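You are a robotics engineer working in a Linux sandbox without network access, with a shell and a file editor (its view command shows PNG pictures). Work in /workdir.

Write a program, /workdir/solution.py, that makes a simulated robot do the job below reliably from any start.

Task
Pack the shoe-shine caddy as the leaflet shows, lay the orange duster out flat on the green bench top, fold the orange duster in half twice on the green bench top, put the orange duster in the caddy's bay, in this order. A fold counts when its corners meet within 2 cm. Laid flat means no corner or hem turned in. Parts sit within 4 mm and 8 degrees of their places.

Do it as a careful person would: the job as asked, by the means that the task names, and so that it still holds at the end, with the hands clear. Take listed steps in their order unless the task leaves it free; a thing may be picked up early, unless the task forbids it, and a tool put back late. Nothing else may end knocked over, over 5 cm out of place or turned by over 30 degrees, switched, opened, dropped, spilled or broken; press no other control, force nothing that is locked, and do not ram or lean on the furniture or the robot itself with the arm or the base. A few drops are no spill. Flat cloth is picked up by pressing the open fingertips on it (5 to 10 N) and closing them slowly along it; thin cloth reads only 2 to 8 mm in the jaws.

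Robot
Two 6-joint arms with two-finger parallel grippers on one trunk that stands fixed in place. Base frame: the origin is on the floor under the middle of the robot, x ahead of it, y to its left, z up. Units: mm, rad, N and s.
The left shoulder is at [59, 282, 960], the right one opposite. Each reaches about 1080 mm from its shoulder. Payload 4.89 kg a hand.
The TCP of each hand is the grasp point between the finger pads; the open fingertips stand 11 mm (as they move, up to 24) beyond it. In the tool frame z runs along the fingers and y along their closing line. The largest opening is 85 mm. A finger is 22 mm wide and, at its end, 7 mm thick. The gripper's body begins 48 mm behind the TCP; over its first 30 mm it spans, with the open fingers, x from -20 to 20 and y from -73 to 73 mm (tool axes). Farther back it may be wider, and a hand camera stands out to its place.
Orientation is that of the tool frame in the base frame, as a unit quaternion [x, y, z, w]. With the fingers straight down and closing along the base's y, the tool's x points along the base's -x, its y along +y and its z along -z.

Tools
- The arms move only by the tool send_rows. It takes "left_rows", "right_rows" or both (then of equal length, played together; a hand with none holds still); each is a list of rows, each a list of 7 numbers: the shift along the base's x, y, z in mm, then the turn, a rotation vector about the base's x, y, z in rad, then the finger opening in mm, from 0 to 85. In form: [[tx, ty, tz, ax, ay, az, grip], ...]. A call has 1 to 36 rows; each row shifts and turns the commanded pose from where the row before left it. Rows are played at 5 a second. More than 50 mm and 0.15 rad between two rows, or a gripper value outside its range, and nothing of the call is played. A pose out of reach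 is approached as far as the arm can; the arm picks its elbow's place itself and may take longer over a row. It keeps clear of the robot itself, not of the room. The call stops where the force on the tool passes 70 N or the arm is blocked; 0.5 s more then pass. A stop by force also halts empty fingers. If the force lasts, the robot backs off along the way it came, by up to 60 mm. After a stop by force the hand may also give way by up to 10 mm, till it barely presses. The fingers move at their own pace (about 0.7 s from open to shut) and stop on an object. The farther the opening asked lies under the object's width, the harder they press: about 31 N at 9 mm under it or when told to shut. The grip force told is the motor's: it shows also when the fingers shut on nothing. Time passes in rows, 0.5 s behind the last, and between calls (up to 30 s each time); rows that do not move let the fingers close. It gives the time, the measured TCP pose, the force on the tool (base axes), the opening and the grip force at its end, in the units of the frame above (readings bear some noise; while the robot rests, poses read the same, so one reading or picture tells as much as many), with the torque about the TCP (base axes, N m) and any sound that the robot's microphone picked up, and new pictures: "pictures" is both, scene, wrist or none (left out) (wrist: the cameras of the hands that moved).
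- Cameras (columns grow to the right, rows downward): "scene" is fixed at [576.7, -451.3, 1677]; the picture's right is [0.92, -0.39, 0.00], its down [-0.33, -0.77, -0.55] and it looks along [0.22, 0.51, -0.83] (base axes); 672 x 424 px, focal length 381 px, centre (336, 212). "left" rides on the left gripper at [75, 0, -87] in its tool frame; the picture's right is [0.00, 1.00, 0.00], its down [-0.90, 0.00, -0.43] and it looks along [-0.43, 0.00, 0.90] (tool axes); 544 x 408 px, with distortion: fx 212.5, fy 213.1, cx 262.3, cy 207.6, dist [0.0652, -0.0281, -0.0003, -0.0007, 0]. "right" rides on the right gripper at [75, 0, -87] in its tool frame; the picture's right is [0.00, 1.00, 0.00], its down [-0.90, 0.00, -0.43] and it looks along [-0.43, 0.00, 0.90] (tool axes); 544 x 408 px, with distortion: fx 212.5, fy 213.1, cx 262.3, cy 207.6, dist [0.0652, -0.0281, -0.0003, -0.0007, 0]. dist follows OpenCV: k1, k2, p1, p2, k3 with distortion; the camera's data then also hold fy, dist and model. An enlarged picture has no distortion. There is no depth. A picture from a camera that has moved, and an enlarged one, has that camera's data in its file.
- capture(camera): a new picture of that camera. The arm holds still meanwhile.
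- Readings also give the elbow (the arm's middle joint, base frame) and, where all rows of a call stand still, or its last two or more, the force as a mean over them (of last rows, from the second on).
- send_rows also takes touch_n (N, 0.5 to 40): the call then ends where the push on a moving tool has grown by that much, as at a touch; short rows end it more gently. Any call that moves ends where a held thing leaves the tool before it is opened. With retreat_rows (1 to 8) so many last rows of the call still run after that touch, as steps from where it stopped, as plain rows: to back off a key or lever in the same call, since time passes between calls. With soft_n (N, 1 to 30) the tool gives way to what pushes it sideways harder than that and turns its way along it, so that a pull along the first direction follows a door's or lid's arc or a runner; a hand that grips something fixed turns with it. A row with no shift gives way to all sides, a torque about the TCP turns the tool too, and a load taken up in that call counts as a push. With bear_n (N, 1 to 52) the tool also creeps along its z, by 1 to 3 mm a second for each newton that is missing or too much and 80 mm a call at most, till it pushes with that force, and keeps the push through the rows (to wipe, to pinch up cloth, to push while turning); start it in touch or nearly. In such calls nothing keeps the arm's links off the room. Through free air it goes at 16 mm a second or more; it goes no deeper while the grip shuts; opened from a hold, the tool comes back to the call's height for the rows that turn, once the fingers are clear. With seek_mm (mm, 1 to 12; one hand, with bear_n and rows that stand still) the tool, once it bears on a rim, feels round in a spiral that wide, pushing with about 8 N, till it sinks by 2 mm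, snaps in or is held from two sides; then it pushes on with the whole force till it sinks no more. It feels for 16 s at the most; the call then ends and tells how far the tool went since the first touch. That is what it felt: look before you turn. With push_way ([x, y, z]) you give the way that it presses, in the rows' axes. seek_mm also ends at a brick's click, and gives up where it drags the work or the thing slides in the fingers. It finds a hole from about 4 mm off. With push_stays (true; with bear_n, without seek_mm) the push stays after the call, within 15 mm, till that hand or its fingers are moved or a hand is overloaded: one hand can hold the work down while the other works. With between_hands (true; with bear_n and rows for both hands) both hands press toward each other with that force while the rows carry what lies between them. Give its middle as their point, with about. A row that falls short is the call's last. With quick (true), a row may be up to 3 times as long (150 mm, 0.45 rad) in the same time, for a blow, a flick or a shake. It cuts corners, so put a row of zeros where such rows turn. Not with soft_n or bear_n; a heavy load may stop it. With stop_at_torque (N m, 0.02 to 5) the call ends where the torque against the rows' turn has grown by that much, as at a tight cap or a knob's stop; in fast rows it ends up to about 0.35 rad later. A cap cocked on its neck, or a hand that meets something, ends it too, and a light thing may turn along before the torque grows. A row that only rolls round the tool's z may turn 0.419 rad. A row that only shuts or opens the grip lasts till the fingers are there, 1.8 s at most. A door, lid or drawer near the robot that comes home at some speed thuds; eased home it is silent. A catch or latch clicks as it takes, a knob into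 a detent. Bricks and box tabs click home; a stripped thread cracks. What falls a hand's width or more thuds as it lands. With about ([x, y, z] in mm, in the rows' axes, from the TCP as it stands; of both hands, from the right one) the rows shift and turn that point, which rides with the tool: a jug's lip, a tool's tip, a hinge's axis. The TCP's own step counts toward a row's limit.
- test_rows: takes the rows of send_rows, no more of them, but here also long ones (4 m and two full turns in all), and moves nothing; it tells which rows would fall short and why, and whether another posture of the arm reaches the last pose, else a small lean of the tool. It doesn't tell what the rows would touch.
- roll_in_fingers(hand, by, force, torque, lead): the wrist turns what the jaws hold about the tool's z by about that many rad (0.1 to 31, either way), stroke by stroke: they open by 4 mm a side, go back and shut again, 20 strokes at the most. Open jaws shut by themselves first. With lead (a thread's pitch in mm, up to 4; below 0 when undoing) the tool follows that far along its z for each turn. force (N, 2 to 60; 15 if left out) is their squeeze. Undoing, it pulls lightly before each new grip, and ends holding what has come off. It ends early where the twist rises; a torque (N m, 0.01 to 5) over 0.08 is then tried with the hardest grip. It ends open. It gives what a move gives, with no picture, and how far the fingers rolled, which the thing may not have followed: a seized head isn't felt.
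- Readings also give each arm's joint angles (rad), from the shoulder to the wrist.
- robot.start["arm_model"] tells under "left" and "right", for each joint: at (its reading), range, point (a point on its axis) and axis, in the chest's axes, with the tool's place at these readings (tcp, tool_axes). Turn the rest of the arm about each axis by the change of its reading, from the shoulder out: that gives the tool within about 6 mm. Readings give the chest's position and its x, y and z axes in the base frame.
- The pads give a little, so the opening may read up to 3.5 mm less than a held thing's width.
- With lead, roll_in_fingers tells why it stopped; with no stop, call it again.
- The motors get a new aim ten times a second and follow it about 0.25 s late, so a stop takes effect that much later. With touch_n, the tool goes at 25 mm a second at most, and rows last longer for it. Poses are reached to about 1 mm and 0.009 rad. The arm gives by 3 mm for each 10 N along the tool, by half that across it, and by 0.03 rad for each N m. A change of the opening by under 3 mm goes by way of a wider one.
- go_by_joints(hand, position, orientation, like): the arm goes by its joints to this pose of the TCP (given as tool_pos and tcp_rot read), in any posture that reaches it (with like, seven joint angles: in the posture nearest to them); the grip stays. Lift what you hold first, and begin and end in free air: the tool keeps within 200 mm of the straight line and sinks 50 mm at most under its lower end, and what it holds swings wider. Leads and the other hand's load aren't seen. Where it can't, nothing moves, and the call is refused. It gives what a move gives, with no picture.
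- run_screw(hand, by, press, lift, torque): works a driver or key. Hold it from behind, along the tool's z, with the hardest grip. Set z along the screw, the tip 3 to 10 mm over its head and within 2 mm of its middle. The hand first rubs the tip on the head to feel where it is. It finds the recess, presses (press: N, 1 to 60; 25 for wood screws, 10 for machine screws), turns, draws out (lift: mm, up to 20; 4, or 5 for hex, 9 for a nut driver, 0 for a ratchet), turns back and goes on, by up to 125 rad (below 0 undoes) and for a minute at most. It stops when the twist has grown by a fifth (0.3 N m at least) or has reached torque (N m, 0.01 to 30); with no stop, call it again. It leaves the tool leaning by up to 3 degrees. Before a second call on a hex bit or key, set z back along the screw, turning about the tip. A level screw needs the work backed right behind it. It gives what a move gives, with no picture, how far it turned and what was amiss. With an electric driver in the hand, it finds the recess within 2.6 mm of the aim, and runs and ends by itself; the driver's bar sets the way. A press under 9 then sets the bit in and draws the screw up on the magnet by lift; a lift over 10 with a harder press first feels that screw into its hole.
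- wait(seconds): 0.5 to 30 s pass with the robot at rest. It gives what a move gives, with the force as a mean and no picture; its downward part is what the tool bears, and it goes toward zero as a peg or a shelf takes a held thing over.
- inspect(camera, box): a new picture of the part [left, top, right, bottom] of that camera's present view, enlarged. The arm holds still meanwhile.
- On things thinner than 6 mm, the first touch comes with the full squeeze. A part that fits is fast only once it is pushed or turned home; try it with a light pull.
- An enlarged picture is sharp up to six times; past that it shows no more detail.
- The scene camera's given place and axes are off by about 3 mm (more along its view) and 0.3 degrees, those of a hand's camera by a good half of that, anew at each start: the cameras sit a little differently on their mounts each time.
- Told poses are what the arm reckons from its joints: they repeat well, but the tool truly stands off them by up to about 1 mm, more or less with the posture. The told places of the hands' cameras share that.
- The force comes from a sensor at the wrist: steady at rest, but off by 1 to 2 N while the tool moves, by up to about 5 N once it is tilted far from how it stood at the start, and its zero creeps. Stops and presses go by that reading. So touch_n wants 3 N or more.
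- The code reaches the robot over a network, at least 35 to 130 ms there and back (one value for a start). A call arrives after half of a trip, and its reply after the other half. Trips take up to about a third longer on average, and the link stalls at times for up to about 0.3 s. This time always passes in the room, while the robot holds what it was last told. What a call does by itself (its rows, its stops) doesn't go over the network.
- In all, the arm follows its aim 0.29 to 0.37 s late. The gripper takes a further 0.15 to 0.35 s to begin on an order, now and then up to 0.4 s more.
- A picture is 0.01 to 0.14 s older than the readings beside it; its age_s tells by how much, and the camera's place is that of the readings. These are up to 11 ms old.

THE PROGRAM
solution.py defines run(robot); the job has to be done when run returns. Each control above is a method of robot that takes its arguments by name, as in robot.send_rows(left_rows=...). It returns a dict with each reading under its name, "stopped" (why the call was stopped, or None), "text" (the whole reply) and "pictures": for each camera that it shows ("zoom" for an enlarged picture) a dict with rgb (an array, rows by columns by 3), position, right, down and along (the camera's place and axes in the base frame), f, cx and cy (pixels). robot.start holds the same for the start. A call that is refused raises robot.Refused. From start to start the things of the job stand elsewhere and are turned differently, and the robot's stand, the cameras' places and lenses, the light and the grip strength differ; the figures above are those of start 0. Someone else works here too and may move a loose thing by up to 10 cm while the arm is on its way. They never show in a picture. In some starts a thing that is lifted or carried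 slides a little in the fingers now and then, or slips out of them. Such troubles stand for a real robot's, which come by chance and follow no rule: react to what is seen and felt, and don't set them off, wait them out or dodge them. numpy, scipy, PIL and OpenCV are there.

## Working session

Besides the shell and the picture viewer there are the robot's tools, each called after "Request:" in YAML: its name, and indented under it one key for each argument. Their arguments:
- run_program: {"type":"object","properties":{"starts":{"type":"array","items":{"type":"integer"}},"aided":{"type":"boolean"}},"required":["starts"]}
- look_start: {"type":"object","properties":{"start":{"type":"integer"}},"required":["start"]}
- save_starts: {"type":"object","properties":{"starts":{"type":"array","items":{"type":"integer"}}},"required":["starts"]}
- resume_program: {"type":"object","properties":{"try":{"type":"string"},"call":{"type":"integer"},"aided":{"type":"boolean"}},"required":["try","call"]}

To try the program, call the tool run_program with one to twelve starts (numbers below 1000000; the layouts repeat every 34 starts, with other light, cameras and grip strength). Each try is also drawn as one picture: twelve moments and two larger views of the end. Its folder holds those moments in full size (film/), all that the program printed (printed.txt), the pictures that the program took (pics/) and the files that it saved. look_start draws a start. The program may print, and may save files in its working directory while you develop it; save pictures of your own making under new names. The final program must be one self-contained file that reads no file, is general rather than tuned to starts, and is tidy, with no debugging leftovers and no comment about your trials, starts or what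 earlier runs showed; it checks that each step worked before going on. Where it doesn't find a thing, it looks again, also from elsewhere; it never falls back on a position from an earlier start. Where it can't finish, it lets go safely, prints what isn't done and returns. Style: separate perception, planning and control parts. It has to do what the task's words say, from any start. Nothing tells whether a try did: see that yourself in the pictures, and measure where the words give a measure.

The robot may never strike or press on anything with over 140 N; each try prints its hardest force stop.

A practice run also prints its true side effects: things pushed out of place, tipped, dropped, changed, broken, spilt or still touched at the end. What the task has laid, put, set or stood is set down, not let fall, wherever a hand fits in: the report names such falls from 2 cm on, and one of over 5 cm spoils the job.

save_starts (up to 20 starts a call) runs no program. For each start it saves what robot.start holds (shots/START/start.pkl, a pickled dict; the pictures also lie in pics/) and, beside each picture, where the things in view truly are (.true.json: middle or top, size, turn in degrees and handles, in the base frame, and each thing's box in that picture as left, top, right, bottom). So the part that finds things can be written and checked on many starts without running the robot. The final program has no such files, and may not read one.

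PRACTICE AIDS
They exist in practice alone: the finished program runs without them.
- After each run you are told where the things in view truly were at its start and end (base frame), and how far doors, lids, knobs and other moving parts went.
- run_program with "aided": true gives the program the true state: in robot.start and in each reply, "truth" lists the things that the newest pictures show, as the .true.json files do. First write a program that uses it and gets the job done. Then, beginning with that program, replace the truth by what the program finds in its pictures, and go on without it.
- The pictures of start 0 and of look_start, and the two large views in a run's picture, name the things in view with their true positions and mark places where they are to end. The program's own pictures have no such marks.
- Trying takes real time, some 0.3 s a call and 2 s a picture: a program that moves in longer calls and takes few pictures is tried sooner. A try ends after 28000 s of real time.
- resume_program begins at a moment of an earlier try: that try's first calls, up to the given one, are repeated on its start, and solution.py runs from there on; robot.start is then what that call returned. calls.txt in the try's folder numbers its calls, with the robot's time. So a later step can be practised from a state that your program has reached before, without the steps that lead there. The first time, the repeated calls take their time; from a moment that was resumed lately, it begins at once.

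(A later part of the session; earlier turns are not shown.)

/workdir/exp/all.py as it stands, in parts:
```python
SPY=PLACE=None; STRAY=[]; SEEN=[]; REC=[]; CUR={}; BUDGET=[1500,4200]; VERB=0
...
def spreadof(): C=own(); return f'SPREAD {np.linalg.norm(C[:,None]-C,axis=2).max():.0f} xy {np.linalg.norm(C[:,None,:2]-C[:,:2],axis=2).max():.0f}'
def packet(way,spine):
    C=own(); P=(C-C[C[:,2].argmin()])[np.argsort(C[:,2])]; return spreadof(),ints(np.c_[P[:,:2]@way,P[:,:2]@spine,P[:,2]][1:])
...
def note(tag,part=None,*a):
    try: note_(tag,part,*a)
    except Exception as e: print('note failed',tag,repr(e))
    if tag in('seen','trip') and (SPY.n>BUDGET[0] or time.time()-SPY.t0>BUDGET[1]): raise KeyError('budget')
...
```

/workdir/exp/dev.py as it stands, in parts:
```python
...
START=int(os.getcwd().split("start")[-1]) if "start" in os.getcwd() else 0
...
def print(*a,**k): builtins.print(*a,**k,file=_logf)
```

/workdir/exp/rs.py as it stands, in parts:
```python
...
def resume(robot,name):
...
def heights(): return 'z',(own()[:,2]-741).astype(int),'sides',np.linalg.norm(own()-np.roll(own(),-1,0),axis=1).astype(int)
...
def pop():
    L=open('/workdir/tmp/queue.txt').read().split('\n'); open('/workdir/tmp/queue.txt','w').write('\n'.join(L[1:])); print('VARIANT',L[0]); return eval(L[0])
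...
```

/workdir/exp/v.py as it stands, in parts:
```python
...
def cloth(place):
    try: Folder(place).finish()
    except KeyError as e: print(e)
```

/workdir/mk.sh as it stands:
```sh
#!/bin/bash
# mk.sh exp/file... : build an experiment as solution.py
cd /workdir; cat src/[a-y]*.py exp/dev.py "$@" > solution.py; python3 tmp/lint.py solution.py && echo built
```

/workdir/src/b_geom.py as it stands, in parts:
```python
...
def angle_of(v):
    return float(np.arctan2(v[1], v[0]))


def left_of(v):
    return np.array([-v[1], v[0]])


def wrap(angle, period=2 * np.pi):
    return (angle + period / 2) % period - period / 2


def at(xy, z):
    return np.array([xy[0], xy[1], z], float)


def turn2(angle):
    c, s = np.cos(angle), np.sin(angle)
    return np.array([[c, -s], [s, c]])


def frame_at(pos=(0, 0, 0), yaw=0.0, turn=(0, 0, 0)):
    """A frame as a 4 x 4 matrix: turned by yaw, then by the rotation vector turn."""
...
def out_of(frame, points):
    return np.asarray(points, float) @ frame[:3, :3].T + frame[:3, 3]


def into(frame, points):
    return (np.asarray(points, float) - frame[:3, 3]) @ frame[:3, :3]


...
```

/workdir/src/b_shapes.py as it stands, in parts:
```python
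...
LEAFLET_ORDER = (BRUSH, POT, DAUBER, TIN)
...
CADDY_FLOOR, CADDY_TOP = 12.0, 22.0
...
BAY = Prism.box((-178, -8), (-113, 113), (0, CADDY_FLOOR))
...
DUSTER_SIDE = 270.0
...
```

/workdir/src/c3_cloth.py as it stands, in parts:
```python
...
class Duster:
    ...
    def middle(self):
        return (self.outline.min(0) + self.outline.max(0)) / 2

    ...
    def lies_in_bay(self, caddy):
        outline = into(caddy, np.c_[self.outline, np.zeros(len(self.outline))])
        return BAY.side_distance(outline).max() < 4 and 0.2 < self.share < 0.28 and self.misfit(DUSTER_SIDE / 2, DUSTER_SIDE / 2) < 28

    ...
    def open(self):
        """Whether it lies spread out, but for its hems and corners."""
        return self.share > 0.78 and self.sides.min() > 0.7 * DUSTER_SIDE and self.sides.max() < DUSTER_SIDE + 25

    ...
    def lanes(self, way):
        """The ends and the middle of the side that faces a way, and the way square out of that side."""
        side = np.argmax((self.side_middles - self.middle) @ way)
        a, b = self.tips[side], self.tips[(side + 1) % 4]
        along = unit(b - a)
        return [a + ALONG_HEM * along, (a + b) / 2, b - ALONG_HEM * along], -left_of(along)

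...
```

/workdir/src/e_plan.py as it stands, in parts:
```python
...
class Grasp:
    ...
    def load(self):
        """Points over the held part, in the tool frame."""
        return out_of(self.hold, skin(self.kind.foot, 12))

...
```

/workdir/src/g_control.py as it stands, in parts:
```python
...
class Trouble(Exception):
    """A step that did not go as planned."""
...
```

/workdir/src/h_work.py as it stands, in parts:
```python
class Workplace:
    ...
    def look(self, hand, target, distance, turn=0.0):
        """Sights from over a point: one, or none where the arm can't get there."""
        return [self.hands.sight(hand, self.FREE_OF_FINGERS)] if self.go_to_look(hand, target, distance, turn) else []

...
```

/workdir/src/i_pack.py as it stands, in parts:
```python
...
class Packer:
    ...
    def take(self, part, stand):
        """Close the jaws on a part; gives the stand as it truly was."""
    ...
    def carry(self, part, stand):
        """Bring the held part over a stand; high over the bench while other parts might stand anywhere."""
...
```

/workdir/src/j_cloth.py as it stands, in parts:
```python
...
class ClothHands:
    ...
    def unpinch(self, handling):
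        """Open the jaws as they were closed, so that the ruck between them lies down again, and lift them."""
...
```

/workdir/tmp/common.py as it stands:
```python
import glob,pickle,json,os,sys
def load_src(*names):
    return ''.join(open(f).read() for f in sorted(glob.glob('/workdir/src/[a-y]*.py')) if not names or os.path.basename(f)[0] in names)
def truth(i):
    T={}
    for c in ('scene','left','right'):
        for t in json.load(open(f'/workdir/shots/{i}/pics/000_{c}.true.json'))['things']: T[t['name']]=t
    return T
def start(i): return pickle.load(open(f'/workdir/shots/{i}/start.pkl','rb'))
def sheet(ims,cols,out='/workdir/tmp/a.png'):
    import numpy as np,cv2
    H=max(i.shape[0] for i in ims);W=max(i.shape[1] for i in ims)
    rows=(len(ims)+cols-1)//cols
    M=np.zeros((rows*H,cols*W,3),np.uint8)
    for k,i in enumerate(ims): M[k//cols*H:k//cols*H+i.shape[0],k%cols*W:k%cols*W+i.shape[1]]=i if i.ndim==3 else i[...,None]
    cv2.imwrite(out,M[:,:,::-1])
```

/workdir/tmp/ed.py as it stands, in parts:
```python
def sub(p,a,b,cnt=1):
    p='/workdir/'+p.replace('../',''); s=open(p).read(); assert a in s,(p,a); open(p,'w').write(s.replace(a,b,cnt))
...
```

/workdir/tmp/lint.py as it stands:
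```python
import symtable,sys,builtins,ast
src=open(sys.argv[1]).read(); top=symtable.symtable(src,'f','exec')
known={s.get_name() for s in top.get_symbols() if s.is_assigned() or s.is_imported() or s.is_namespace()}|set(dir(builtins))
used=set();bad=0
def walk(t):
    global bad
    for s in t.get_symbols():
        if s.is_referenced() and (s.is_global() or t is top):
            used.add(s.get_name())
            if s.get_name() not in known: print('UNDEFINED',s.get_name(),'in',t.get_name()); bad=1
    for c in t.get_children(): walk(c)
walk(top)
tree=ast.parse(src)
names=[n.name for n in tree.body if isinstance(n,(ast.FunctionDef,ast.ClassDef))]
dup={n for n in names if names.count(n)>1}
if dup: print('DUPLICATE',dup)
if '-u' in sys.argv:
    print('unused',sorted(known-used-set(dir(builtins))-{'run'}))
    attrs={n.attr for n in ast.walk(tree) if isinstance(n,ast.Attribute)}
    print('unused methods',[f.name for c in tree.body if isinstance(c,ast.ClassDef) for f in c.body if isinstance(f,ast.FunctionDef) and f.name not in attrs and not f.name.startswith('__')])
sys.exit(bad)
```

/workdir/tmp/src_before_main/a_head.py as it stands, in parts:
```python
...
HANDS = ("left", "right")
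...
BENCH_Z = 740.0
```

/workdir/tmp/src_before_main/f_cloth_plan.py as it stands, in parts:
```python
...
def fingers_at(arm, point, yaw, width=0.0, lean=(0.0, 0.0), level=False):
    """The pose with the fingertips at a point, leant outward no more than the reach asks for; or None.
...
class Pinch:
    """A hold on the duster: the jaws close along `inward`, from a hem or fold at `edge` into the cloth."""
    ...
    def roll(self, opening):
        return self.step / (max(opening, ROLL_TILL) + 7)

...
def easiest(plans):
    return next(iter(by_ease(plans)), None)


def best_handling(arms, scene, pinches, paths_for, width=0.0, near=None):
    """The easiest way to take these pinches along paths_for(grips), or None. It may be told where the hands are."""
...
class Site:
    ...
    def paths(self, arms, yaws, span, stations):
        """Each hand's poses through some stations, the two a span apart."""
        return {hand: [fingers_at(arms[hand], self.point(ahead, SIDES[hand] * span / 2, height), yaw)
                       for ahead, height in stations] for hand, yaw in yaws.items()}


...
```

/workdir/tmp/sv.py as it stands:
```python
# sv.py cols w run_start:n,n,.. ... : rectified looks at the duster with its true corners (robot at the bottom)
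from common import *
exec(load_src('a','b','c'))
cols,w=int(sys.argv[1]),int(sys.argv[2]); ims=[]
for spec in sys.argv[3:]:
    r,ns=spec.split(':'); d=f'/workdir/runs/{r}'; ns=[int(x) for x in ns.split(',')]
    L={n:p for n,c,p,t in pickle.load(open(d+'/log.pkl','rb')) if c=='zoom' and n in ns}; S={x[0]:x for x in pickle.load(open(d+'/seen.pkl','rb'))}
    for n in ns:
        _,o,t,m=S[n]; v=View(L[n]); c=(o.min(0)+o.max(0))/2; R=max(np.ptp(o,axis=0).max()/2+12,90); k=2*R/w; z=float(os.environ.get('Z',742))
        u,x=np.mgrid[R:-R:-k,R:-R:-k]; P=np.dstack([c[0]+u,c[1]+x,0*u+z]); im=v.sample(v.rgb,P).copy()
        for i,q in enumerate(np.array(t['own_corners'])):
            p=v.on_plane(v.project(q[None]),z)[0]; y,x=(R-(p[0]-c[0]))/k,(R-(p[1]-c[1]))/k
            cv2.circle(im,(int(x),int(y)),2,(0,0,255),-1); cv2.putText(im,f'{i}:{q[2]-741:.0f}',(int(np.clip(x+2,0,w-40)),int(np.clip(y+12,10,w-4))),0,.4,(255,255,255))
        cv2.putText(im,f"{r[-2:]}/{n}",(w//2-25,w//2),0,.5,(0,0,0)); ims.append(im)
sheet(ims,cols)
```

View /workdir/tmp/a.png

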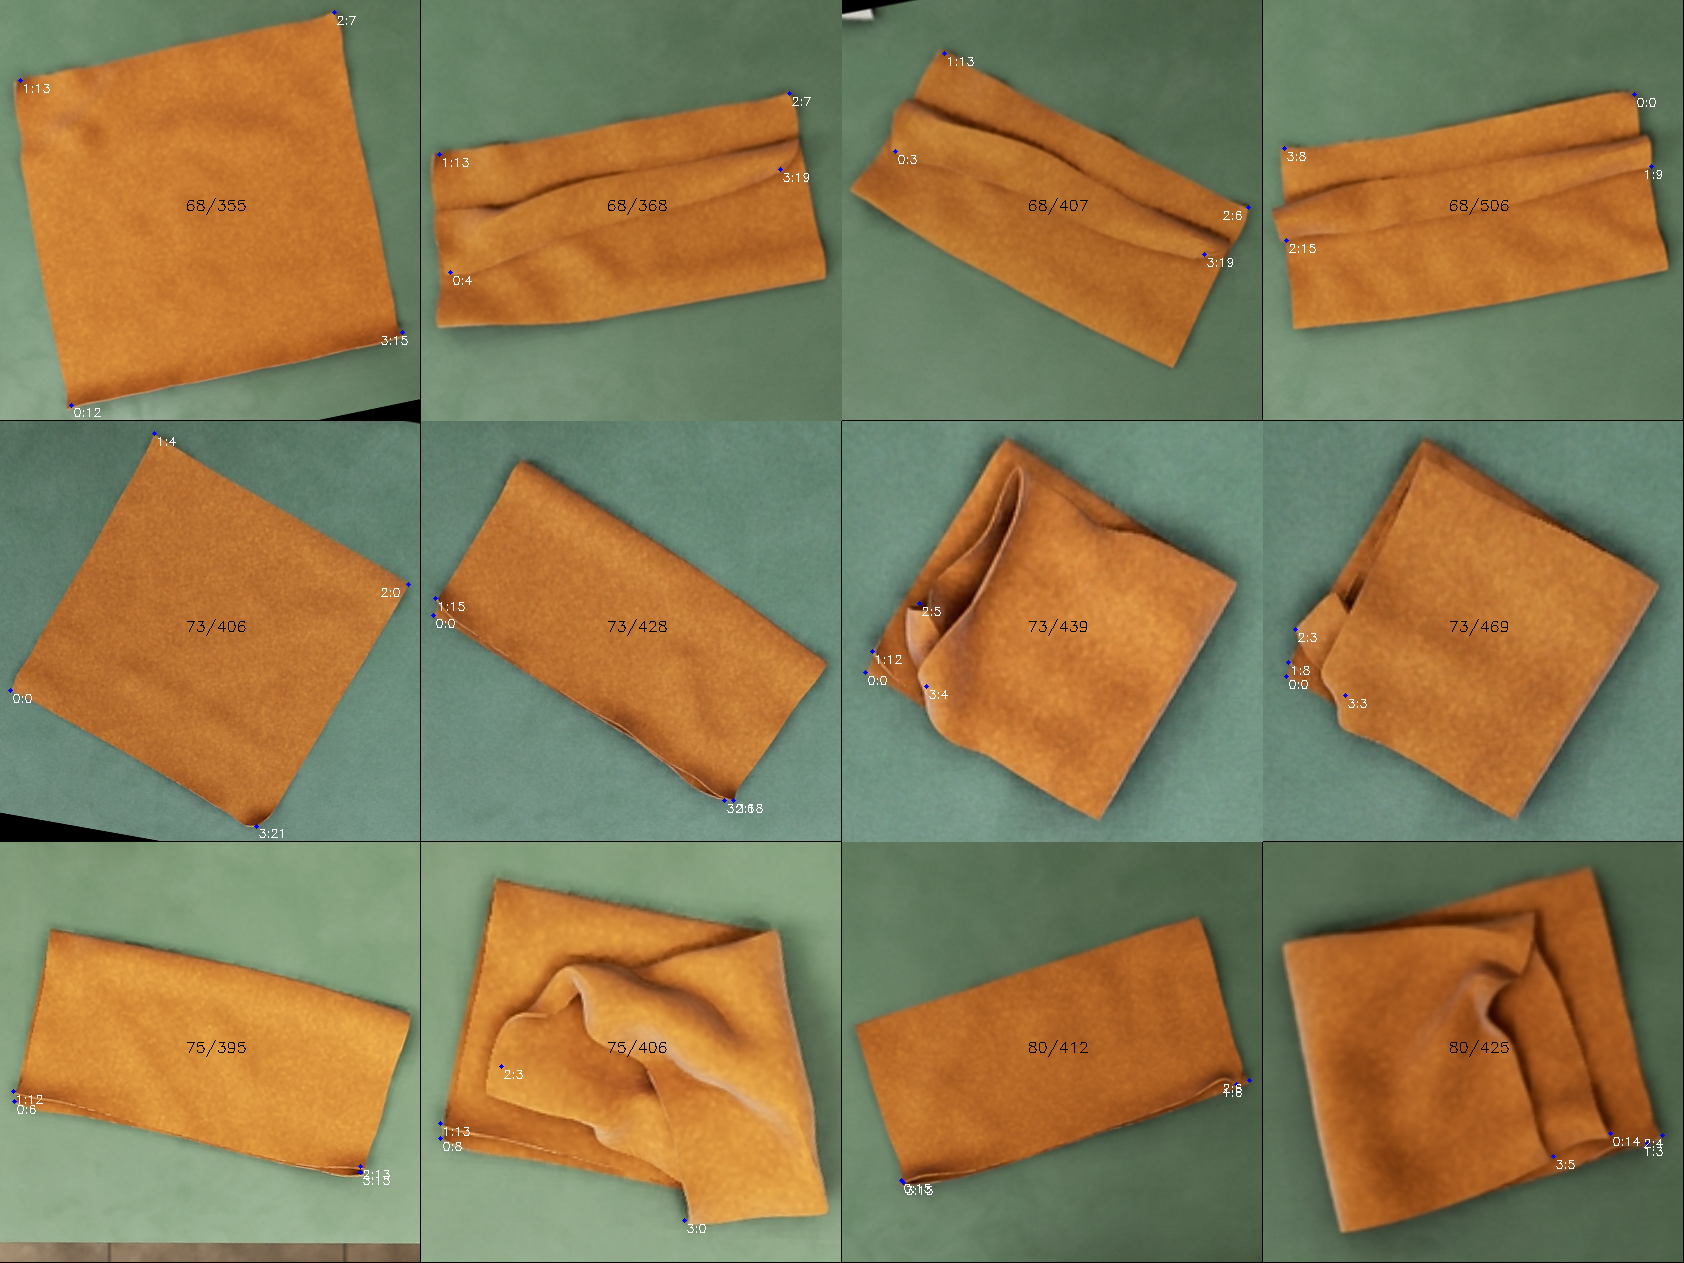

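```bash
cd /workdir; cat exp/rs.py; cat tmp/s1.py | head -40; cat src/b_shapes.py | sed -n 1,125p; sed -n 330,338p runs/090_start85/calls.txt | cut -c1-150
```

```text
import json
def resume(robot,name):
    global SPY,PLACE,VERB
    VERB=1; SPY=R=Spy(robot); PLACE=place=Workplace(R); sc=place.scene; T={}; note.f=1
    for c in ('scene','left','right'):
        for t in json.load(open(f'/workdir/shots/{START%34}/pics/000_{c}.true.json'))['things']: T[t['name']]=t
    b=np.array(T['green bench top']['top']); sc.bench=b[:2]-[355,695]; sc.caddy=frame_at((b[0]-135,b[1]-110,740),0)
    f=frame_at((b[0]+140,b[1]-40,740)); sc.leaflet=[(f@frame_at(turn=(0,LEAFLET_SLOPE,0)),Prism.box((0,90),(-250,250),(0,305)))]
    S=pickle.load(open(f'/workdir/runs/{name}/seen.pkl','rb')); place.hands.mounts=S[0][3]
    F=Folder(place); F.site=next(find_sites(place.arms,sc,F.expected)); return F
def heights(): return 'z',(own()[:,2]-741).astype(int),'sides',np.linalg.norm(own()-np.roll(own(),-1,0),axis=1).astype(int)
def run(robot):
    try: experiment(robot)
    except Trouble as e: print('GAVE UP',e)
    finally: pickle.dump(SEEN,open('seen.pkl','wb')); SPY.save(); print('real',time.time()-SPY.t0)
def pop():
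    L=open('/workdir/tmp/queue.txt').read().split('\n'); open('/workdir/tmp/queue.txt','w').write('\n'.join(L[1:])); print('VARIANT',L[0]); return eval(L[0])
def pic(H,h,box=(162,125,362,275)): H.sight(h,box)
from common import *
import time,pl1
exec(load_src())
np.set_printoptions(precision=2,suppress=True,linewidth=200)
def scene_of(i,packed=True):
    T=pl1.true_scene(i); sc=Scene([Part(k,c,q.frame,q.hole,packed=packed) for (k,c),q in zip([(k,c) for k in LEAFLET_ORDER for c in k.colours],T.parts)],T.caddy,T.bench)
    sc.leaflet=[(f,Prism(**{k:getattr(p,k) for k in('half_length','half_width','low','high','rounding','middle')})) for f,p in T.leaflet]; return sc
def rect(c,yaw,a,b):
    r=Prism(a/2,b/2,0,0).rim(0)[:,:2]; r=np.linspace(r,np.roll(r,-1,0),200,endpoint=False).transpose(1,0,2).reshape(-1,2); return Duster(c+r@turn2(yaw).T,True)
if __name__=='__main__':
  for i in map(int,sys.argv[1:]):
    sc=scene_of(i); s=start(i); arms={h:Arm(s,h) for h in HANDS}; t0=time.time()
    d={**truth(i),**truth(i+34)}['orange duster']; site=next(find_sites(arms,sc,np.array(d['centre'][:2])),None); t1=time.time()
    out=f"{i} {(sc.bench+BENCH_SIZE/2).astype(int)} site {site.middle-sc.caddy[:2,3]} {site.yaw}"
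    h=plan_fold(arms,sc,rect(site.middle,site.yaw,270,270),0)
    if h:
        w=h.pinches['left'].inward; out+=f" f1 way {w} cost {h.cost:.1f}"; c=site.middle+w*67
        h=plan_fold(arms,sc,rect(c,angle_of(w),138,270),1)
    if h:
        (hand,p),=h.pinches.items(); out+=f" f2 {hand} {p.inward} {h.cost:.1f}"; c=c+p.inward*67
        h=plan_stow(arms,sc,rect(c,angle_of(w),138,138),-p.inward)
    if h: out+=f" stow {list(h.grips)} {h.cost:.1f}"
    print(out,f'{t1-t0:.0f}s {time.time()-t1:.0f}s',flush=True)


# ======================================================================================
# Known shapes and colours
# ======================================================================================

# Brightness, red over green and blue over green: logarithms, counted from the bench's.
COLOURS = {
    "green": (0.0, 0.0, 0.0), "wood": (0.42, 0.32, -0.08), "cream": (0.65, 0.23, 0.15),
    "black": (-1.15, 0.27, 0.17), "brown": (-0.45, 0.82, -0.38), "red": (-0.55, 1.35, 0.14),
    "blue": (-0.45, -0.12, 0.70), "orange": (-0.05, 0.98, -0.72),
}
# Sides in the shade are lit by the bench or the caddy.
SHADED = {"green": (-0.9, -0.05, -0.08), "wood": (-0.6, 0.48, -0.38), "cream": (0.25, 0.24, 0.0),
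          "black": (-1.8, 0.03, 0.0), "brown": (-1.07, 0.7, -0.45)}
METAL = (0.4, 0.24, 0.17)  # where it does not mirror what it lies on


@dataclass(frozen=True)
class Kind:
    """A kind of part. Its frame is in the middle of its foot; the last piece is its top."""
    name: str
    colours: tuple
    size: tuple
    pieces: tuple
    grips: tuple  # heights over the foot that the fingertips may reach down to
    holes: tuple  # in the caddy's frame
    band: tuple = ()  # the heights between which it has another colour than its own, and that colour

    @property
    def cap(self):
        return self.pieces[-1]

    @property
    def round(self):
        return self.cap.half_length == self.cap.half_width

    @property
    def foot(self):
        length, width = np.array(self.size) / 2
        return Prism(length, width, 0.0, self.cap.high, width * self.round)

    @property
    def middle(self):
        return self.cap.high / 2 * UP

    def coat(self, colour):
        """The part roughly, as prisms of one colour each."""
        low, high, second = self.band or (0, 0, None)
        layers = ((0, low, colour), (low, high, second), (high, self.cap.high, colour))
        return [(replace(self.foot, low=a, high=b), paint) for a, b, paint in layers if b > a]

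    @property
    def bulk(self):
        """Prisms that enclose the part, each from the foot up."""
        if self is not DAUBER:
            return [replace(self.foot, high=self.cap.high + 1)]
        return [replace(self.foot, high=self.cap.low + 1), Prism.disc(self.cap.rounding + 0.6, 0, self.cap.high + 1)]

    def width_at(self, grip):
        return 2 * max(piece.half_width for piece in self.bulk if piece.high > grip)


BRUSH = Kind("buffing brush", ("black", "brown"), (95, 30),
             (Prism(47.3, 15, 0, 17, 1.5), Prism(46.5, 14, 20, 35, 3.5)), (14, 19), ((157, 55), (157, -55)))
POT = Kind("cream pot", ("blue", "red"), (36, 36),
           (Prism.disc(16.5, 0.5, 10), Prism.disc(17.3, 10, 28), Prism.disc(17.7, 35, 46.5)), (22, 33),
           ((102, 86), (102, -86)), (10, 28, "cream"))
DAUBER = Kind("dauber", ("black", "brown", "cream"), (24, 24),
              (Prism.disc(12, 0, 15), Prism.disc(12, 34, 39), Prism.disc(10.2, 40, 55.3)), (30, 42),
              ((102, 40), (102, 0), (102, -40)), (39, 55.3, "wood"))
TIN = Kind("wax tin", ("black", "brown", "cream"), (52, 52),
           (Prism.disc(25.5, 0, 15), Prism.disc(26, 16, 25.5)), (13,), ((35, 72), (35, 0), (35, -72)),
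           (0, 15, "metal"))
LEAFLET_ORDER = (BRUSH, POT, DAUBER, TIN)
# A brush that has rolled over is handled as a block whose top is the face that lies uppermost.
BRUSH_ON_ITS_SIDE = Kind("buffing brush", (), (95, 35), (Prism(47.3, 17.5, 0, 29.5, 2),), (9,), ())
BRUSH_ON_ITS_BACK = Kind("buffing brush", (), (95, 30), (Prism(47.3, 15, 0, 35, 2),), (14,), ())

# The caddy's frame is in the middle of its foot, x running from the bay to the holes.
CADDY_FLOOR, CADDY_TOP = 12.0, 22.0
HOLE_PLAY = 1.0
HOLE_BLOCK = Prism.box((-1, 185), (-120, 120), (0, CADDY_TOP))
BAY_BLOCK = Prism.box((-185, -1), (-120, 120), (0, 36))
BAY = Prism.box((-178, -8), (-113, 113), (0, CADDY_FLOOR))
BAY_WALLS = tuple(Prism.box(xs, ys, (0, 36)) for xs, ys in (
    ((-185, -178), (-120, 120)), ((-8, -1), (-120, 120)),
    ((-185, -1), (-120, -113)), ((-185, -1), (113, 120))))

# The room's frame is at the front right corner of the bench top.
FAR = 3000.0
BENCH_SIZE = np.array([710.0, 1390.0])
BENCH_TOP = Prism.box((-FAR, FAR), (-FAR, FAR), (-FAR, 0))
WALLS = (Prism.box((-FAR, FAR), (-FAR, -130), (0, FAR)), Prism.box((BENCH_SIZE[0], FAR), (-FAR, FAR), (0, FAR)))
WALL_SHELF = Prism.box((-FAR, -265), (-FAR, 12), (640, FAR))
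ANY_PART = (frame_at(BENCH_Z * UP), Prism.box((-FAR, FAR), (-FAR, FAR), (0, DAUBER.cap.high)))
LEAFLET_WIDTH, LEAFLET_SLOPE = 420.0, 0.48

DUSTER_SIDE = 270.0

FINGER_HALF = 11.0


def fingertip(width):
    """How far the fingertips stand beyond the TCP."""
    return float(np.interp(width, (0, 28, 40, 56, 70, 85), (24, 23.5, 22.3, 20, 16.5, 11)))


def finger_pieces(width):
    """The fingers and the palm, in the tool frame."""
    tip, pad = fingertip(width), width / 2
    one_side = ((11, (pad, pad + 7), (tip - 37, tip)), (11, (pad, pad + 14), (tip - 38, tip - 7)),
                (14, (pad + 2, pad + 31), (tip - 57, tip - 38)), (19.5, (8, pad + 12), (-90, tip - 46)),
                (9, (pad + 12, max(pad + 29, 62)), (-92, tip - 57)))
    return [Prism.box((-half, half), side * np.array(ys), zs)
            for half, ys, zs in one_side for side in (-1, 1)] + [Prism.box((-18, 18), (-38, 38), (-100, -44))]


WRIST_PIECES = (Prism.disc(38, -230, -92), Prism.box((58, 98), (-15, 15), (-124, -78)),
                Prism.box((-58, -33), (-19, 19), (-129, -78)))
# The whole hand more roughly, with z running from the fingers to the wrist.
HAND_BULK = (Prism.box((-14, 14), (-42, 42), (-24, 15)), Prism.box((-20, 20), (-64, 64), (15, 92)),
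             Prism.disc(42, 78, 230), Prism.box((-98, 58), (-19, 19), (78, 129)))
TRUNK = (np.eye(4), Prism.box((-200, 130), (-480, 480), (0, 960)))
CAMERA_IN_TOOL = np.array([75.0, 0.0, -87.0])
330 683.4 s send_rows
331 684.9 s send_rows
332 686.3 s send_rows
333 689.4 s send_rows
334 690.9 s send_rows
335 693.4 s send_rows
336 693.4 s inspect
337 696.2 s send_rows
338 696.3 s inspect
```

```bash
cd /workdir; cat > exp/drag.py <<'EOF'
DRAG=dict(opening=36.0,outside=8.0,force=10.0,step=3.0,over=50.0,low=8.0,ahead=12.0,pitch=0.0,shift=0.0,wide=0)
def plan_drag(arms,scene,duster,way,spine):
    rims,outward=duster.lanes(-way)
    pinch=Pinch(rims[1]+DRAG['shift']*spine,-outward,DRAG['opening'],DRAG['outside'],DRAG['force'],step=DRAG['step'])
    held=pinch.edge+pinch.taken*pinch.inward
    side=np.sign(into(scene.caddy,at(duster.middle,0))[1])
    last=side*scene.caddy[:2,1]
    def handling(hand,turn):
        x=BAY.middle[0]+(turn2(turn)@(DRAG['shift']*spine))@scene.caddy[:2,0]; end=pinch.taken-DUSTER_SIDE/4-DRAG['ahead']; over=DRAG['over']
        run=[out_of(scene.caddy,(x,side*y,z)) for y,z in ((170+35*abs(turn),over),(130,over),(30,over),(end,CADDY_FLOOR+DRAG['low']))]
        first=at(held-15*pinch.inward,BENCH_Z+over)
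        stations=list(zip([at(held,BENCH_Z+15),first,(first+run[0])/2,*run],(0,0,.5,1,1,1,1),(0,1,1,1,1,1,0)))
        return best_handling(arms,scene,{hand:pinch},lambda grips:{hand:[fingers_at(arms[hand],p,grips[hand].yaw+share*turn,lean=DRAG['pitch']*steep*turn2(share*turn)@pinch.inward) for p,share,steep in stations]})
    turn=wrap(angle_of(last)-angle_of(pinch.inward))
    return easiest(handling(hand,t) for hand in HANDS for t in ([turn] if abs(turn)<2.4 else [turn,turn-np.sign(turn)*2*np.pi]))
def stow_drag(self,duster,way,spine):
    handling=plan_drag(self.arms,self.scene,duster,way,spine)
    if handling is None: raise Trouble('there is no way to the bay')
    (h,p),=handling.pinches.items(); print('turn',handling.paths[h][-1].yaw-handling.grips[h].yaw,h)
    self.cloth.take(handling)
    if VERB: SPY.capture(camera='scene'); print('  pinched',*packet(way,spine))
    self.cloth.carry(handling.paths,step=20)
    note('laid',None,handling)
    if VERB: SPY.capture(camera='scene'); print('  dragged',spreadof(),heights())
    self.cloth.unpinch(handling)
    self.expected=out_of(self.scene.caddy,at(BAY.middle,0))[:2]
    duster=self.look(8)
    note('stowed',None,handling,duster,self,way,spine)
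    if not duster.lies_in_bay(self.scene.caddy): raise Trouble('it does not lie folded in the bay')
EOF
cat > exp/r1.py <<'EOF'
def experiment(robot):
    name=f'090_start{START}'; F=resume(robot,name); DRAG.update(pop()); SPY.extra=[]
    SPY.capture(camera='scene'); c=SPY.truth['shoe-shine caddy']; F.scene.caddy=frame_at((*c['centre'][:2],740),np.radians(c['yaw']+90))
    for p in F.scene.parts: p.packed=True
    r=[x for x in pickle.load(open(f'/workdir/runs/{name}/rec.pkl','rb')) if x['kind']=='fold2'][-1]
    F.expected=np.array(SPY.truth['orange duster']['centre'][:2]); d=F.look(8); print(*packet(r['way'],r['spine']))
    stow_drag(F,d,r['way'],r['spine'])
EOF
cd tmp; python3 - <<'EOF'
from ed import *
sub('src/c3_cloth.py',"""        side = np.argmax((self.side_middles - self.middle) @ way)
""","""        side = np.argmax((np.roll(self.tips, -1, 0) - self.tips) @ left_of(way) / self.sides)
""")
EOF
cd ..; sed -n '/^class Scene/,/^def /p' src/c2_things.py src/c1_see.py src/b_geom.py src/e_plan.py | head -90; printf 'dict()\ndict()\ndict()\n' > tmp/queue.txt; ./mk.sh exp/all.py exp/rs.py exp/drag.py exp/r1.py; grep -n "FOLD2" -B1 runs/090_start70/dev.txt | tail -4; grep "caddy" runs/090_start85/dev.txt | tail -2
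```

```text
class Scene:
    """What is known of the things on the bench."""
    parts: list
    caddy: np.ndarray = None
    bench: np.ndarray = None  # its front right corner
    leaflet: list = field(default_factory=list)

    @property
    def loose(self):
        return [part for part in self.parts if not part.packed]

    @property
    def packed(self):
        return [part for part in self.parts if part.packed]

    @property
    def missing(self):
        return {part for part in self.loose if part.frame is None}

    def on_bench(self, xy, margin=0.0):
        return np.all((xy > self.bench + margin) & (xy < self.bench + BENCH_SIZE - margin), -1)

    def floor_at(self, xy):
        """The height of what a thing would rest on there: the bay's floor, the block with the holes or the bench."""
        point = into(self.caddy, at(xy, 0))
        return BENCH_Z + sum(piece.high for piece in (BAY, HOLE_BLOCK) if piece.side_distance(point) < 0)

    def side_of(self, xy):
        """1 to the caddy's left, -1 to its right, 0 in line with it."""
        y = into(self.caddy, at(xy, 0))[1]
        return np.sign(y) * (abs(y) > BAY_BLOCK.half_width)

    def seat(self, part):
        """The frame of a part that sits in its hole."""
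        return self.caddy @ frame_at(at(part.hole, CADDY_FLOOR), np.pi / 2)

    def frame_of(self, part):
        return self.seat(part) if part.packed else part.frame

    def is_seated(self, part, frame):
        off = np.linalg.inv(self.seat(part)) @ frame
        askew = 0.0 if part.kind.round else abs(wrap(yaw_of(off), np.pi))
        return np.linalg.norm(out_of(off, part.kind.middle) - part.kind.middle) < 4.5 and max(tilt_of(off), askew) < 0.1

    def things(self, but=None):
        """What stands on the bench, as frames with prisms."""
        things = list(self.leaflet)
        if self.caddy is not None:
            things += [(self.caddy, piece) for piece in (HOLE_BLOCK, BAY, *BAY_WALLS)]
        for part in self.parts:
            if part is not but and self.frame_of(part) is not None:
                things += [(self.frame_of(part), piece) for piece in part.kind.bulk]
        return things

    def room(self):
        """The bench, the walls and the shelf; till the bench is found, as near as they can be."""
        if self.bench is None:
            return [(frame_at(BENCH_Z * UP), BENCH_TOP), (frame_at((FAR, -495, BENCH_Z)), WALL_SHELF)]
        return [(frame_at(at(self.bench, BENCH_Z)), piece) for piece in (BENCH_TOP, WALL_SHELF, *WALLS)]


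def largest_patch(mask):
DUPLICATE {'run'}
built
92-[326 713 r858] seen  0.26/0.28 [136, 136, 134, 132, 189, 192] box [139, 141] top 767.0 
93:FOLD2 [0, 23, 28] SPREAD 15 xy 15 [[2, 9, 4], [-11, 3, 5], [-1, 0, 8]] True
94-[348 752 r915] seen  0.26/0.27 [134, 135, 134, 133, 190, 190] box [139, 141] top 756.0 
95:FOLD2 [0, 0, 6] SPREAD 11 xy 11 [[2, 7, 4], [0, 0, 5], [-7, 0, 6]] True
[228 426 r404] left cream wax tin packed True found 0.93 [-0.1  0.3] true in caddy [-1.5  0.4] foot 752.0 tilt 0
[338 696 r777] caddy  found 0.87 moved [ 0.7 -0.6] err [0.4 1.3] yaw 6.54
```

Request:
resume_program:
  try: "090_start85"
  call: 336
  aided: true

```text
start 85: the program crashed; ended at 694 s after 1 calls; force stops 0; side effects: none; picture: runs/094_start85/film.png
truly, at the start (base frame, mm): black wax tin middle [788.0, -189.0, 753.0], turned -91.0 degrees; brown wax tin middle [493.0, -172.0, 753.0], turned -100.0 degrees; cream wax tin middle [705.0, -432.0, 753.0], turned -45.0 degrees; black dauber middle [604.0, -352.0, 768.0], turned 59.0 degrees; brown dauber middle [745.0, -245.0, 768.0], turned -77.0 degrees; cream dauber middle [588.0, -114.0, 768.0], turned 63.0 degrees; blue cream pot middle [563.0, -262.0, 763.0], turned -155.0 degrees; red cream pot middle [525.0, -343.0, 763.0], turned 104.0 degrees; black buffing brush middle [691.0, -193.0, 758.0], turned 89.0 degrees; brown buffing brush middle [814.0, -319.0, 758.0], turned 42.0 degrees; orange duster middle [651.0, 389.0, 758.0], its own corners [[687.0, 499.0, 741.0], [722.0, 341.0, 742.0], [685.0, 342.0, 741.0], [564.0, 459.0, 741.0]], 27% lying open; green bench top top [780.0, 150.0, 740.0], turned -90.0 degrees; caddy's bay top [552.0, 40.0, 752.0], turned -90.0 degrees; shoe-shine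 caddy middle [645.0, 40.0, 758.0], turned -90.0 degrees; leaflet middle [988.0, -14.0, 873.0], turned -80.0 degrees
truly, at the end (base frame, mm): black wax tin middle [676.0, 154.0, 765.0], turned -85.0 degrees; brown wax tin middle [685.0, 84.0, 765.0], turned -97.0 degrees; cream wax tin middle [693.0, 12.0, 765.0], turned -69.0 degrees; black dauber middle [748.0, 131.0, 780.0], turned 65.0 degrees; brown dauber middle [752.0, 90.0, 780.0], turned -70.0 degrees; cream dauber middle [757.0, 51.0, 780.0], turned 70.0 degrees; blue cream pot middle [743.0, 176.0, 775.0], turned -148.0 degrees; red cream pot middle [762.0, 6.0, 775.0], turned 113.0 degrees; black buffing brush middle [801.0, 151.0, 770.0], turned 97.0 degrees; brown buffing brush middle [813.0, 43.0, 770.0], turned 96.0 degrees; orange duster middle [545.0, -228.0, 745.0], its own corners [[470.0, -186.0, 749.0], [469.0, -181.0, 744.0], [473.0, -176.0, 742.0], [463.0, -182.0, 743.0]], 27% lying open; green bench top top [780.0, 150.0, 740.0], turned -90.0 degrees; caddy's bay top [558.0, 69.0, 752.0], turned -83.0 degrees
Traceback (most recent call last):
  File "solution.py", line 3064, in run
    try: experiment(robot)
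         ~~~~~~~~~~^^^^^^^
  File "solution.py", line 3101, in experiment
    SPY.capture(camera='scene'); c=SPY.truth['shoe-shine caddy']; F.scene.caddy=frame_at((*c['centre'][:2],740),np.radians(c['yaw']+90))
                                   ~~~~~~~~~^^^^^^^^^^^^^^^^^^^^
KeyError: 'shoe-shine caddy'
```

```bash
cd /workdir; cat runs/$(ls runs | tail -1)/dev.txt
```

```text
VARIANT dict()
real 1.627443790435791
```

```bash
cd /workdir; cat > exp/r1.py <<'EOF'
def again(robot,run='090'):
    name=f'{run}_start{START}'; F=resume(robot,name); SPY.extra=[]
    c=[t for n,_,_,_,r in [(*h[:3],0,h[3]) for h in pickle.load(open(f'/workdir/runs/{name}/hist.pkl','rb'))] for t in r.get('truth',[]) if t['name']=='shoe-shine caddy'][-1]
    F.scene.caddy=frame_at((*c['centre'][:2],740),np.radians(c['yaw']+90)); SPY.truth[c['name']]=c
    for p,hole in zip(F.scene.parts,[h for k in LEAFLET_ORDER for h in k.holes]): p.packed=True; p.hole=hole
    return F,name
def experiment(robot):
    F,name=again(robot); DRAG.update(pop())
    r=[x for x in pickle.load(open(f'/workdir/runs/{name}/rec.pkl','rb')) if x['kind']=='fold2'][-1]
    F.expected=np.array(SPY.truth['orange duster']['centre'][:2]); d=F.look(8); print(*packet(r['way'],r['spine']))
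    stow_drag(F,d,r['way'],r['spine'])
EOF
printf 'dict()\ndict()\ndict()\n' > tmp/queue.txt; ./mk.sh exp/all.py exp/rs.py exp/drag.py exp/r1.py
```

```text
DUPLICATE {'run'}
built
```

Request:
resume_program:
  try: "090_start85"
  call: 336
  aided: true

```text
start 85: the program ran to its end; ended at 741 s after 22 calls; force stops 0; side effects: none; picture: runs/095_start85/film.png
truly, at the start (base frame, mm): black wax tin middle [788.0, -189.0, 753.0], turned -91.0 degrees; brown wax tin middle [493.0, -172.0, 753.0], turned -100.0 degrees; cream wax tin middle [705.0, -432.0, 753.0], turned -45.0 degrees; black dauber middle [604.0, -352.0, 768.0], turned 59.0 degrees; brown dauber middle [745.0, -245.0, 768.0], turned -77.0 degrees; cream dauber middle [588.0, -114.0, 768.0], turned 63.0 degrees; blue cream pot middle [563.0, -262.0, 763.0], turned -155.0 degrees; red cream pot middle [525.0, -343.0, 763.0], turned 104.0 degrees; black buffing brush middle [691.0, -193.0, 758.0], turned 89.0 degrees; brown buffing brush middle [814.0, -319.0, 758.0], turned 42.0 degrees; orange duster middle [651.0, 389.0, 758.0], its own corners [[687.0, 499.0, 741.0], [722.0, 341.0, 742.0], [685.0, 342.0, 741.0], [564.0, 459.0, 741.0]], 27% lying open; green bench top top [780.0, 150.0, 740.0], turned -90.0 degrees; caddy's bay top [552.0, 40.0, 752.0], turned -90.0 degrees; shoe-shine caddy middle [645.0, 40.0, 758.0], turned -90.0 degrees; leaflet middle [988.0, -14.0, 873.0], turned -80.0 degrees
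truly, at the end (base frame, mm): black wax tin middle [676.0, 154.0, 765.0], turned -85.0 degrees; brown wax tin middle [685.0, 84.0, 765.0], turned -97.0 degrees; cream wax tin middle [693.0, 12.0, 765.0], turned -69.0 degrees; black dauber middle [748.0, 131.0, 780.0], turned 65.0 degrees; brown dauber middle [752.0, 90.0, 780.0], turned -70.0 degrees; cream dauber middle [757.0, 51.0, 780.0], turned 70.0 degrees; blue cream pot middle [743.0, 176.0, 775.0], turned -148.0 degrees; red cream pot middle [762.0, 6.0, 775.0], turned 113.0 degrees; black buffing brush middle [801.0, 151.0, 770.0], turned 97.0 degrees; brown buffing brush middle [813.0, 43.0, 770.0], turned 96.0 degrees; orange duster middle [557.0, 57.0, 757.0], its own corners [[635.0, 22.0, 753.0], [607.0, -15.0, 758.0], [614.0, -20.0, 757.0], [621.0, -19.0, 757.0]], 29% lying open; green bench top top [780.0, 150.0, 740.0], turned -90.0 degrees; caddy's bay top [558.0, 69.0, 752.0], turned -83.0 degrees; shoe-shine caddy middle [651.0, 79.0, 758.0], turned -83.0 degrees
```

```bash
cd /workdir; cat runs/$(ls runs | tail -1)/dev.txt
```

```text
VARIANT dict()
[2 695 r2] seen  0.26/0.27 [135, 134, 136, 133, 190, 191] box [143, 138] top 762.0 
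SPREAD 13 xy 12 [[-3, -11, 1], [-4, -5, 2], [-9, -5, 7]]
turn 2.985285626174666 left
[12 719 r71] pinched  l:- w3.2 g7
  pinched SPREAD 20 xy 19 [[-6, -6, 2], [-4, -10, 2], [-17, -8, 5]]
[15 730 r104] laid  2.8
  dragged SPREAD 46 xy 46 ('z', array([12, 17, 16, 16]), 'sides', array([45,  8,  7, 42]))
[22 741 r118] seen  0.29/0.29 [122, 141, 131, 151, 198, 189] box [147, 154] top 779.0 
STOWED SPREAD 47 xy 47 [[39, 24, 4], [39, 17, 4], [34, 31, 5]] wall -5 turn -7 False
GAVE UP it does not lie folded in the bay
real 117.67960619926453
```

View /workdir/runs/095_start85/film.png

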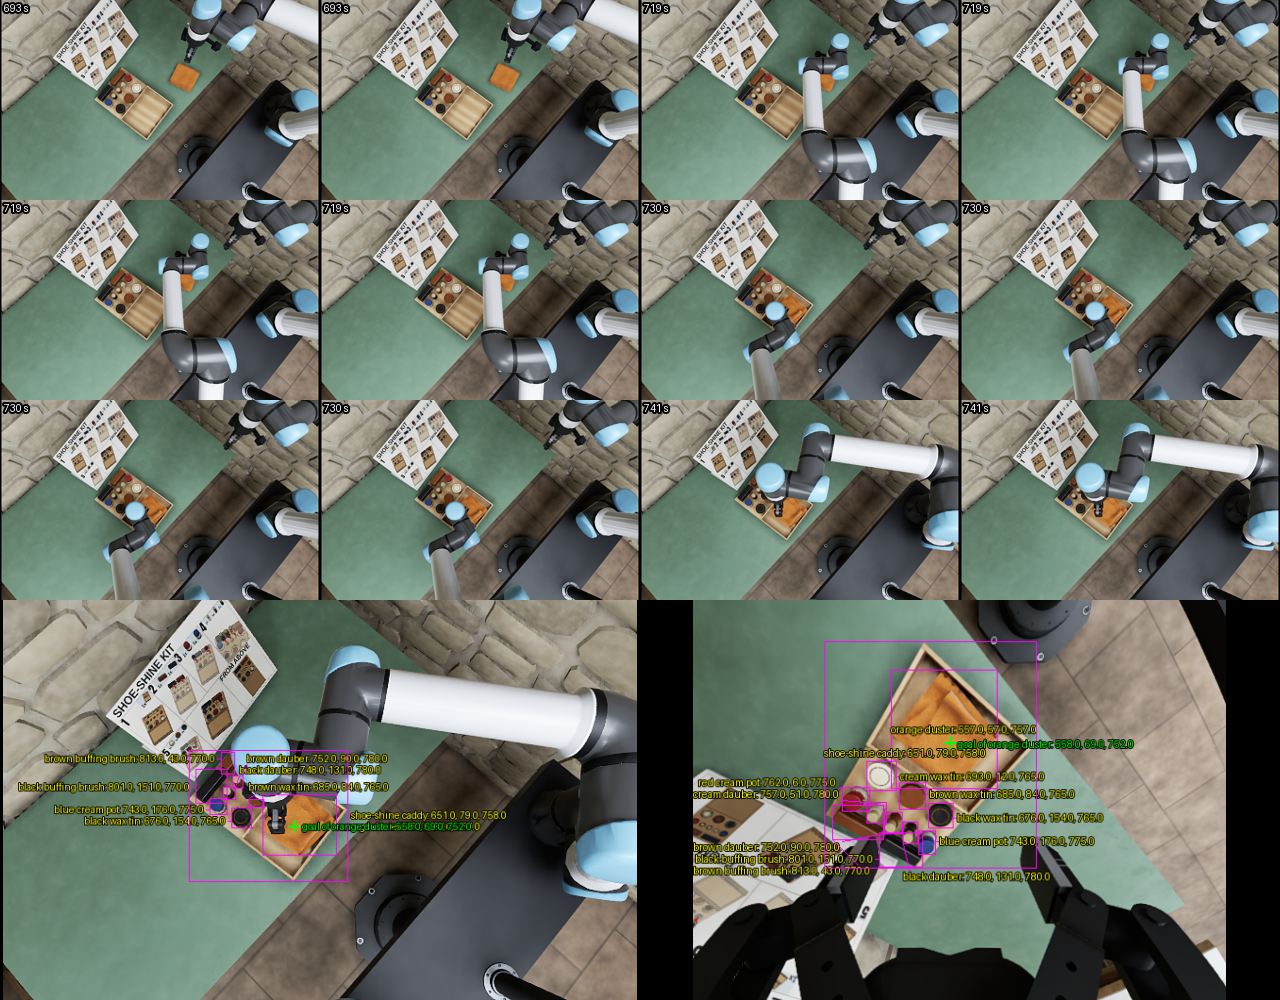

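```bash
cd /workdir; Z=757 python3 tmp/sv.py 2 600 095_start85:2,22 && echo ok
```

```text
ok
```

View /workdir/tmp/a.png

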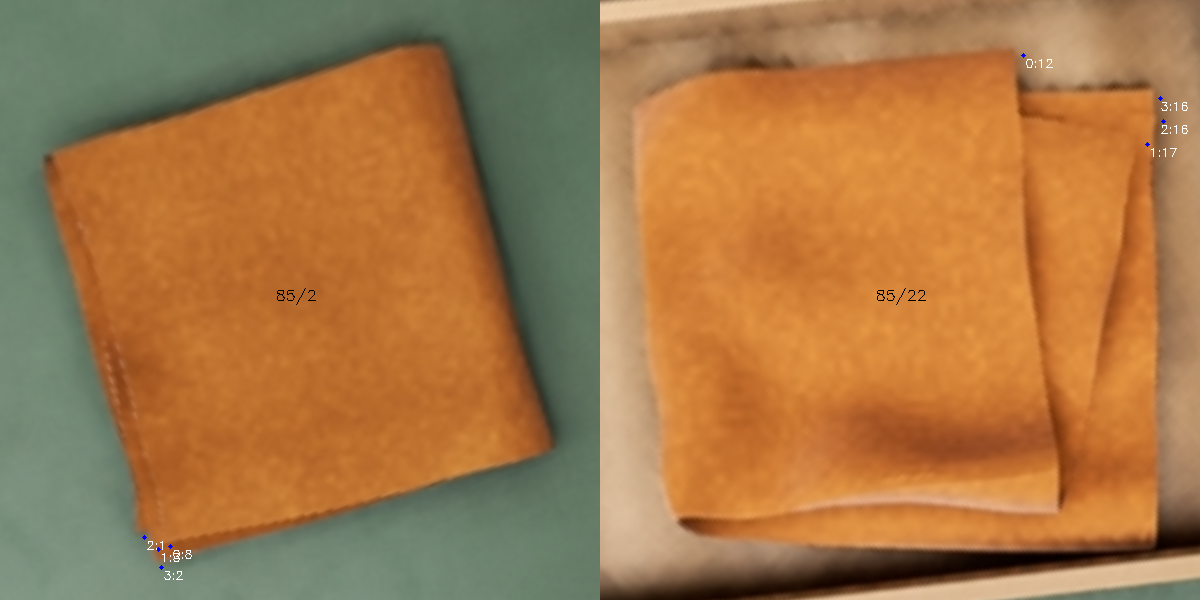

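```bash
cd /workdir; printf 'dict(opening=56,outside=6,force=12,step=4.5)\ndict(opening=28,outside=12,force=8,step=4.5)\ndict()\n' > tmp/queue.txt
```

```text
(no output)
```

Request:
resume_program:
  try: "090_start85"
  call: 336
  aided: true

```text
start 85: the program ran to its end; ended at 733 s after 19 calls; force stops 0; side effects: none; picture: runs/096_start85/film.png
truly, at the start (base frame, mm): black wax tin middle [788.0, -189.0, 753.0], turned -91.0 degrees; brown wax tin middle [493.0, -172.0, 753.0], turned -100.0 degrees; cream wax tin middle [705.0, -432.0, 753.0], turned -45.0 degrees; black dauber middle [604.0, -352.0, 768.0], turned 59.0 degrees; brown dauber middle [745.0, -245.0, 768.0], turned -77.0 degrees; cream dauber middle [588.0, -114.0, 768.0], turned 63.0 degrees; blue cream pot middle [563.0, -262.0, 763.0], turned -155.0 degrees; red cream pot middle [525.0, -343.0, 763.0], turned 104.0 degrees; black buffing brush middle [691.0, -193.0, 758.0], turned 89.0 degrees; brown buffing brush middle [814.0, -319.0, 758.0], turned 42.0 degrees; orange duster middle [651.0, 389.0, 758.0], its own corners [[687.0, 499.0, 741.0], [722.0, 341.0, 742.0], [685.0, 342.0, 741.0], [564.0, 459.0, 741.0]], 27% lying open; green bench top top [780.0, 150.0, 740.0], turned -90.0 degrees; caddy's bay top [552.0, 40.0, 752.0], turned -90.0 degrees; shoe-shine caddy middle [645.0, 40.0, 758.0], turned -90.0 degrees; leaflet middle [988.0, -14.0, 873.0], turned -80.0 degrees
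truly, at the end (base frame, mm): black wax tin middle [676.0, 154.0, 765.0], turned -85.0 degrees; brown wax tin middle [685.0, 84.0, 765.0], turned -97.0 degrees; cream wax tin middle [693.0, 12.0, 765.0], turned -69.0 degrees; black dauber middle [748.0, 131.0, 780.0], turned 65.0 degrees; brown dauber middle [752.0, 90.0, 780.0], turned -70.0 degrees; cream dauber middle [757.0, 51.0, 780.0], turned 70.0 degrees; blue cream pot middle [743.0, 176.0, 775.0], turned -148.0 degrees; red cream pot middle [762.0, 6.0, 775.0], turned 113.0 degrees; black buffing brush middle [801.0, 151.0, 770.0], turned 97.0 degrees; brown buffing brush middle [813.0, 43.0, 770.0], turned 96.0 degrees; orange duster middle [560.0, 63.0, 758.0], its own corners [[633.0, 20.0, 756.0], [627.0, 2.0, 756.0], [624.0, 0.0, 756.0], [632.0, 0.0, 755.0]], 25% lying open; green bench top top [780.0, 150.0, 740.0], turned -90.0 degrees; caddy's bay top [558.0, 69.0, 752.0], turned -83.0 degrees; shoe-shine caddy middle [651.0, 79.0, 758.0], turned -83.0 degrees
```

Request:
resume_program:
  try: "090_start85"
  call: 336
  aided: true

```text
start 85: the program ran to its end; ended at 738 s after 20 calls; force stops 0; side effects: none; picture: runs/097_start85/film.png
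truly, at the start (base frame, mm): black wax tin middle [788.0, -189.0, 753.0], turned -91.0 degrees; brown wax tin middle [493.0, -172.0, 753.0], turned -100.0 degrees; cream wax tin middle [705.0, -432.0, 753.0], turned -45.0 degrees; black dauber middle [604.0, -352.0, 768.0], turned 59.0 degrees; brown dauber middle [745.0, -245.0, 768.0], turned -77.0 degrees; cream dauber middle [588.0, -114.0, 768.0], turned 63.0 degrees; blue cream pot middle [563.0, -262.0, 763.0], turned -155.0 degrees; red cream pot middle [525.0, -343.0, 763.0], turned 104.0 degrees; black buffing brush middle [691.0, -193.0, 758.0], turned 89.0 degrees; brown buffing brush middle [814.0, -319.0, 758.0], turned 42.0 degrees; orange duster middle [651.0, 389.0, 758.0], its own corners [[687.0, 499.0, 741.0], [722.0, 341.0, 742.0], [685.0, 342.0, 741.0], [564.0, 459.0, 741.0]], 27% lying open; green bench top top [780.0, 150.0, 740.0], turned -90.0 degrees; caddy's bay top [552.0, 40.0, 752.0], turned -90.0 degrees; shoe-shine caddy middle [645.0, 40.0, 758.0], turned -90.0 degrees; leaflet middle [988.0, -14.0, 873.0], turned -80.0 degrees
truly, at the end (base frame, mm): black wax tin middle [676.0, 154.0, 765.0], turned -85.0 degrees; brown wax tin middle [685.0, 84.0, 765.0], turned -97.0 degrees; cream wax tin middle [693.0, 12.0, 765.0], turned -69.0 degrees; black dauber middle [748.0, 131.0, 780.0], turned 65.0 degrees; brown dauber middle [752.0, 90.0, 780.0], turned -70.0 degrees; cream dauber middle [757.0, 51.0, 780.0], turned 70.0 degrees; blue cream pot middle [743.0, 176.0, 775.0], turned -148.0 degrees; red cream pot middle [762.0, 6.0, 775.0], turned 113.0 degrees; black buffing brush middle [801.0, 151.0, 770.0], turned 97.0 degrees; brown buffing brush middle [813.0, 43.0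, 770.0], turned 96.0 degrees; orange duster middle [571.0, 60.0, 759.0], its own corners [[654.0, 50.0, 781.0], [640.0, -2.0, 756.0], [637.0, -4.0, 755.0], [645.0, -1.0, 755.0]], 28% lying open; green bench top top [780.0, 150.0, 740.0], turned -90.0 degrees; caddy's bay top [558.0, 69.0, 752.0], turned -83.0 degrees; shoe-shine caddy middle [651.0, 79.0, 758.0], turned -83.0 degrees
```

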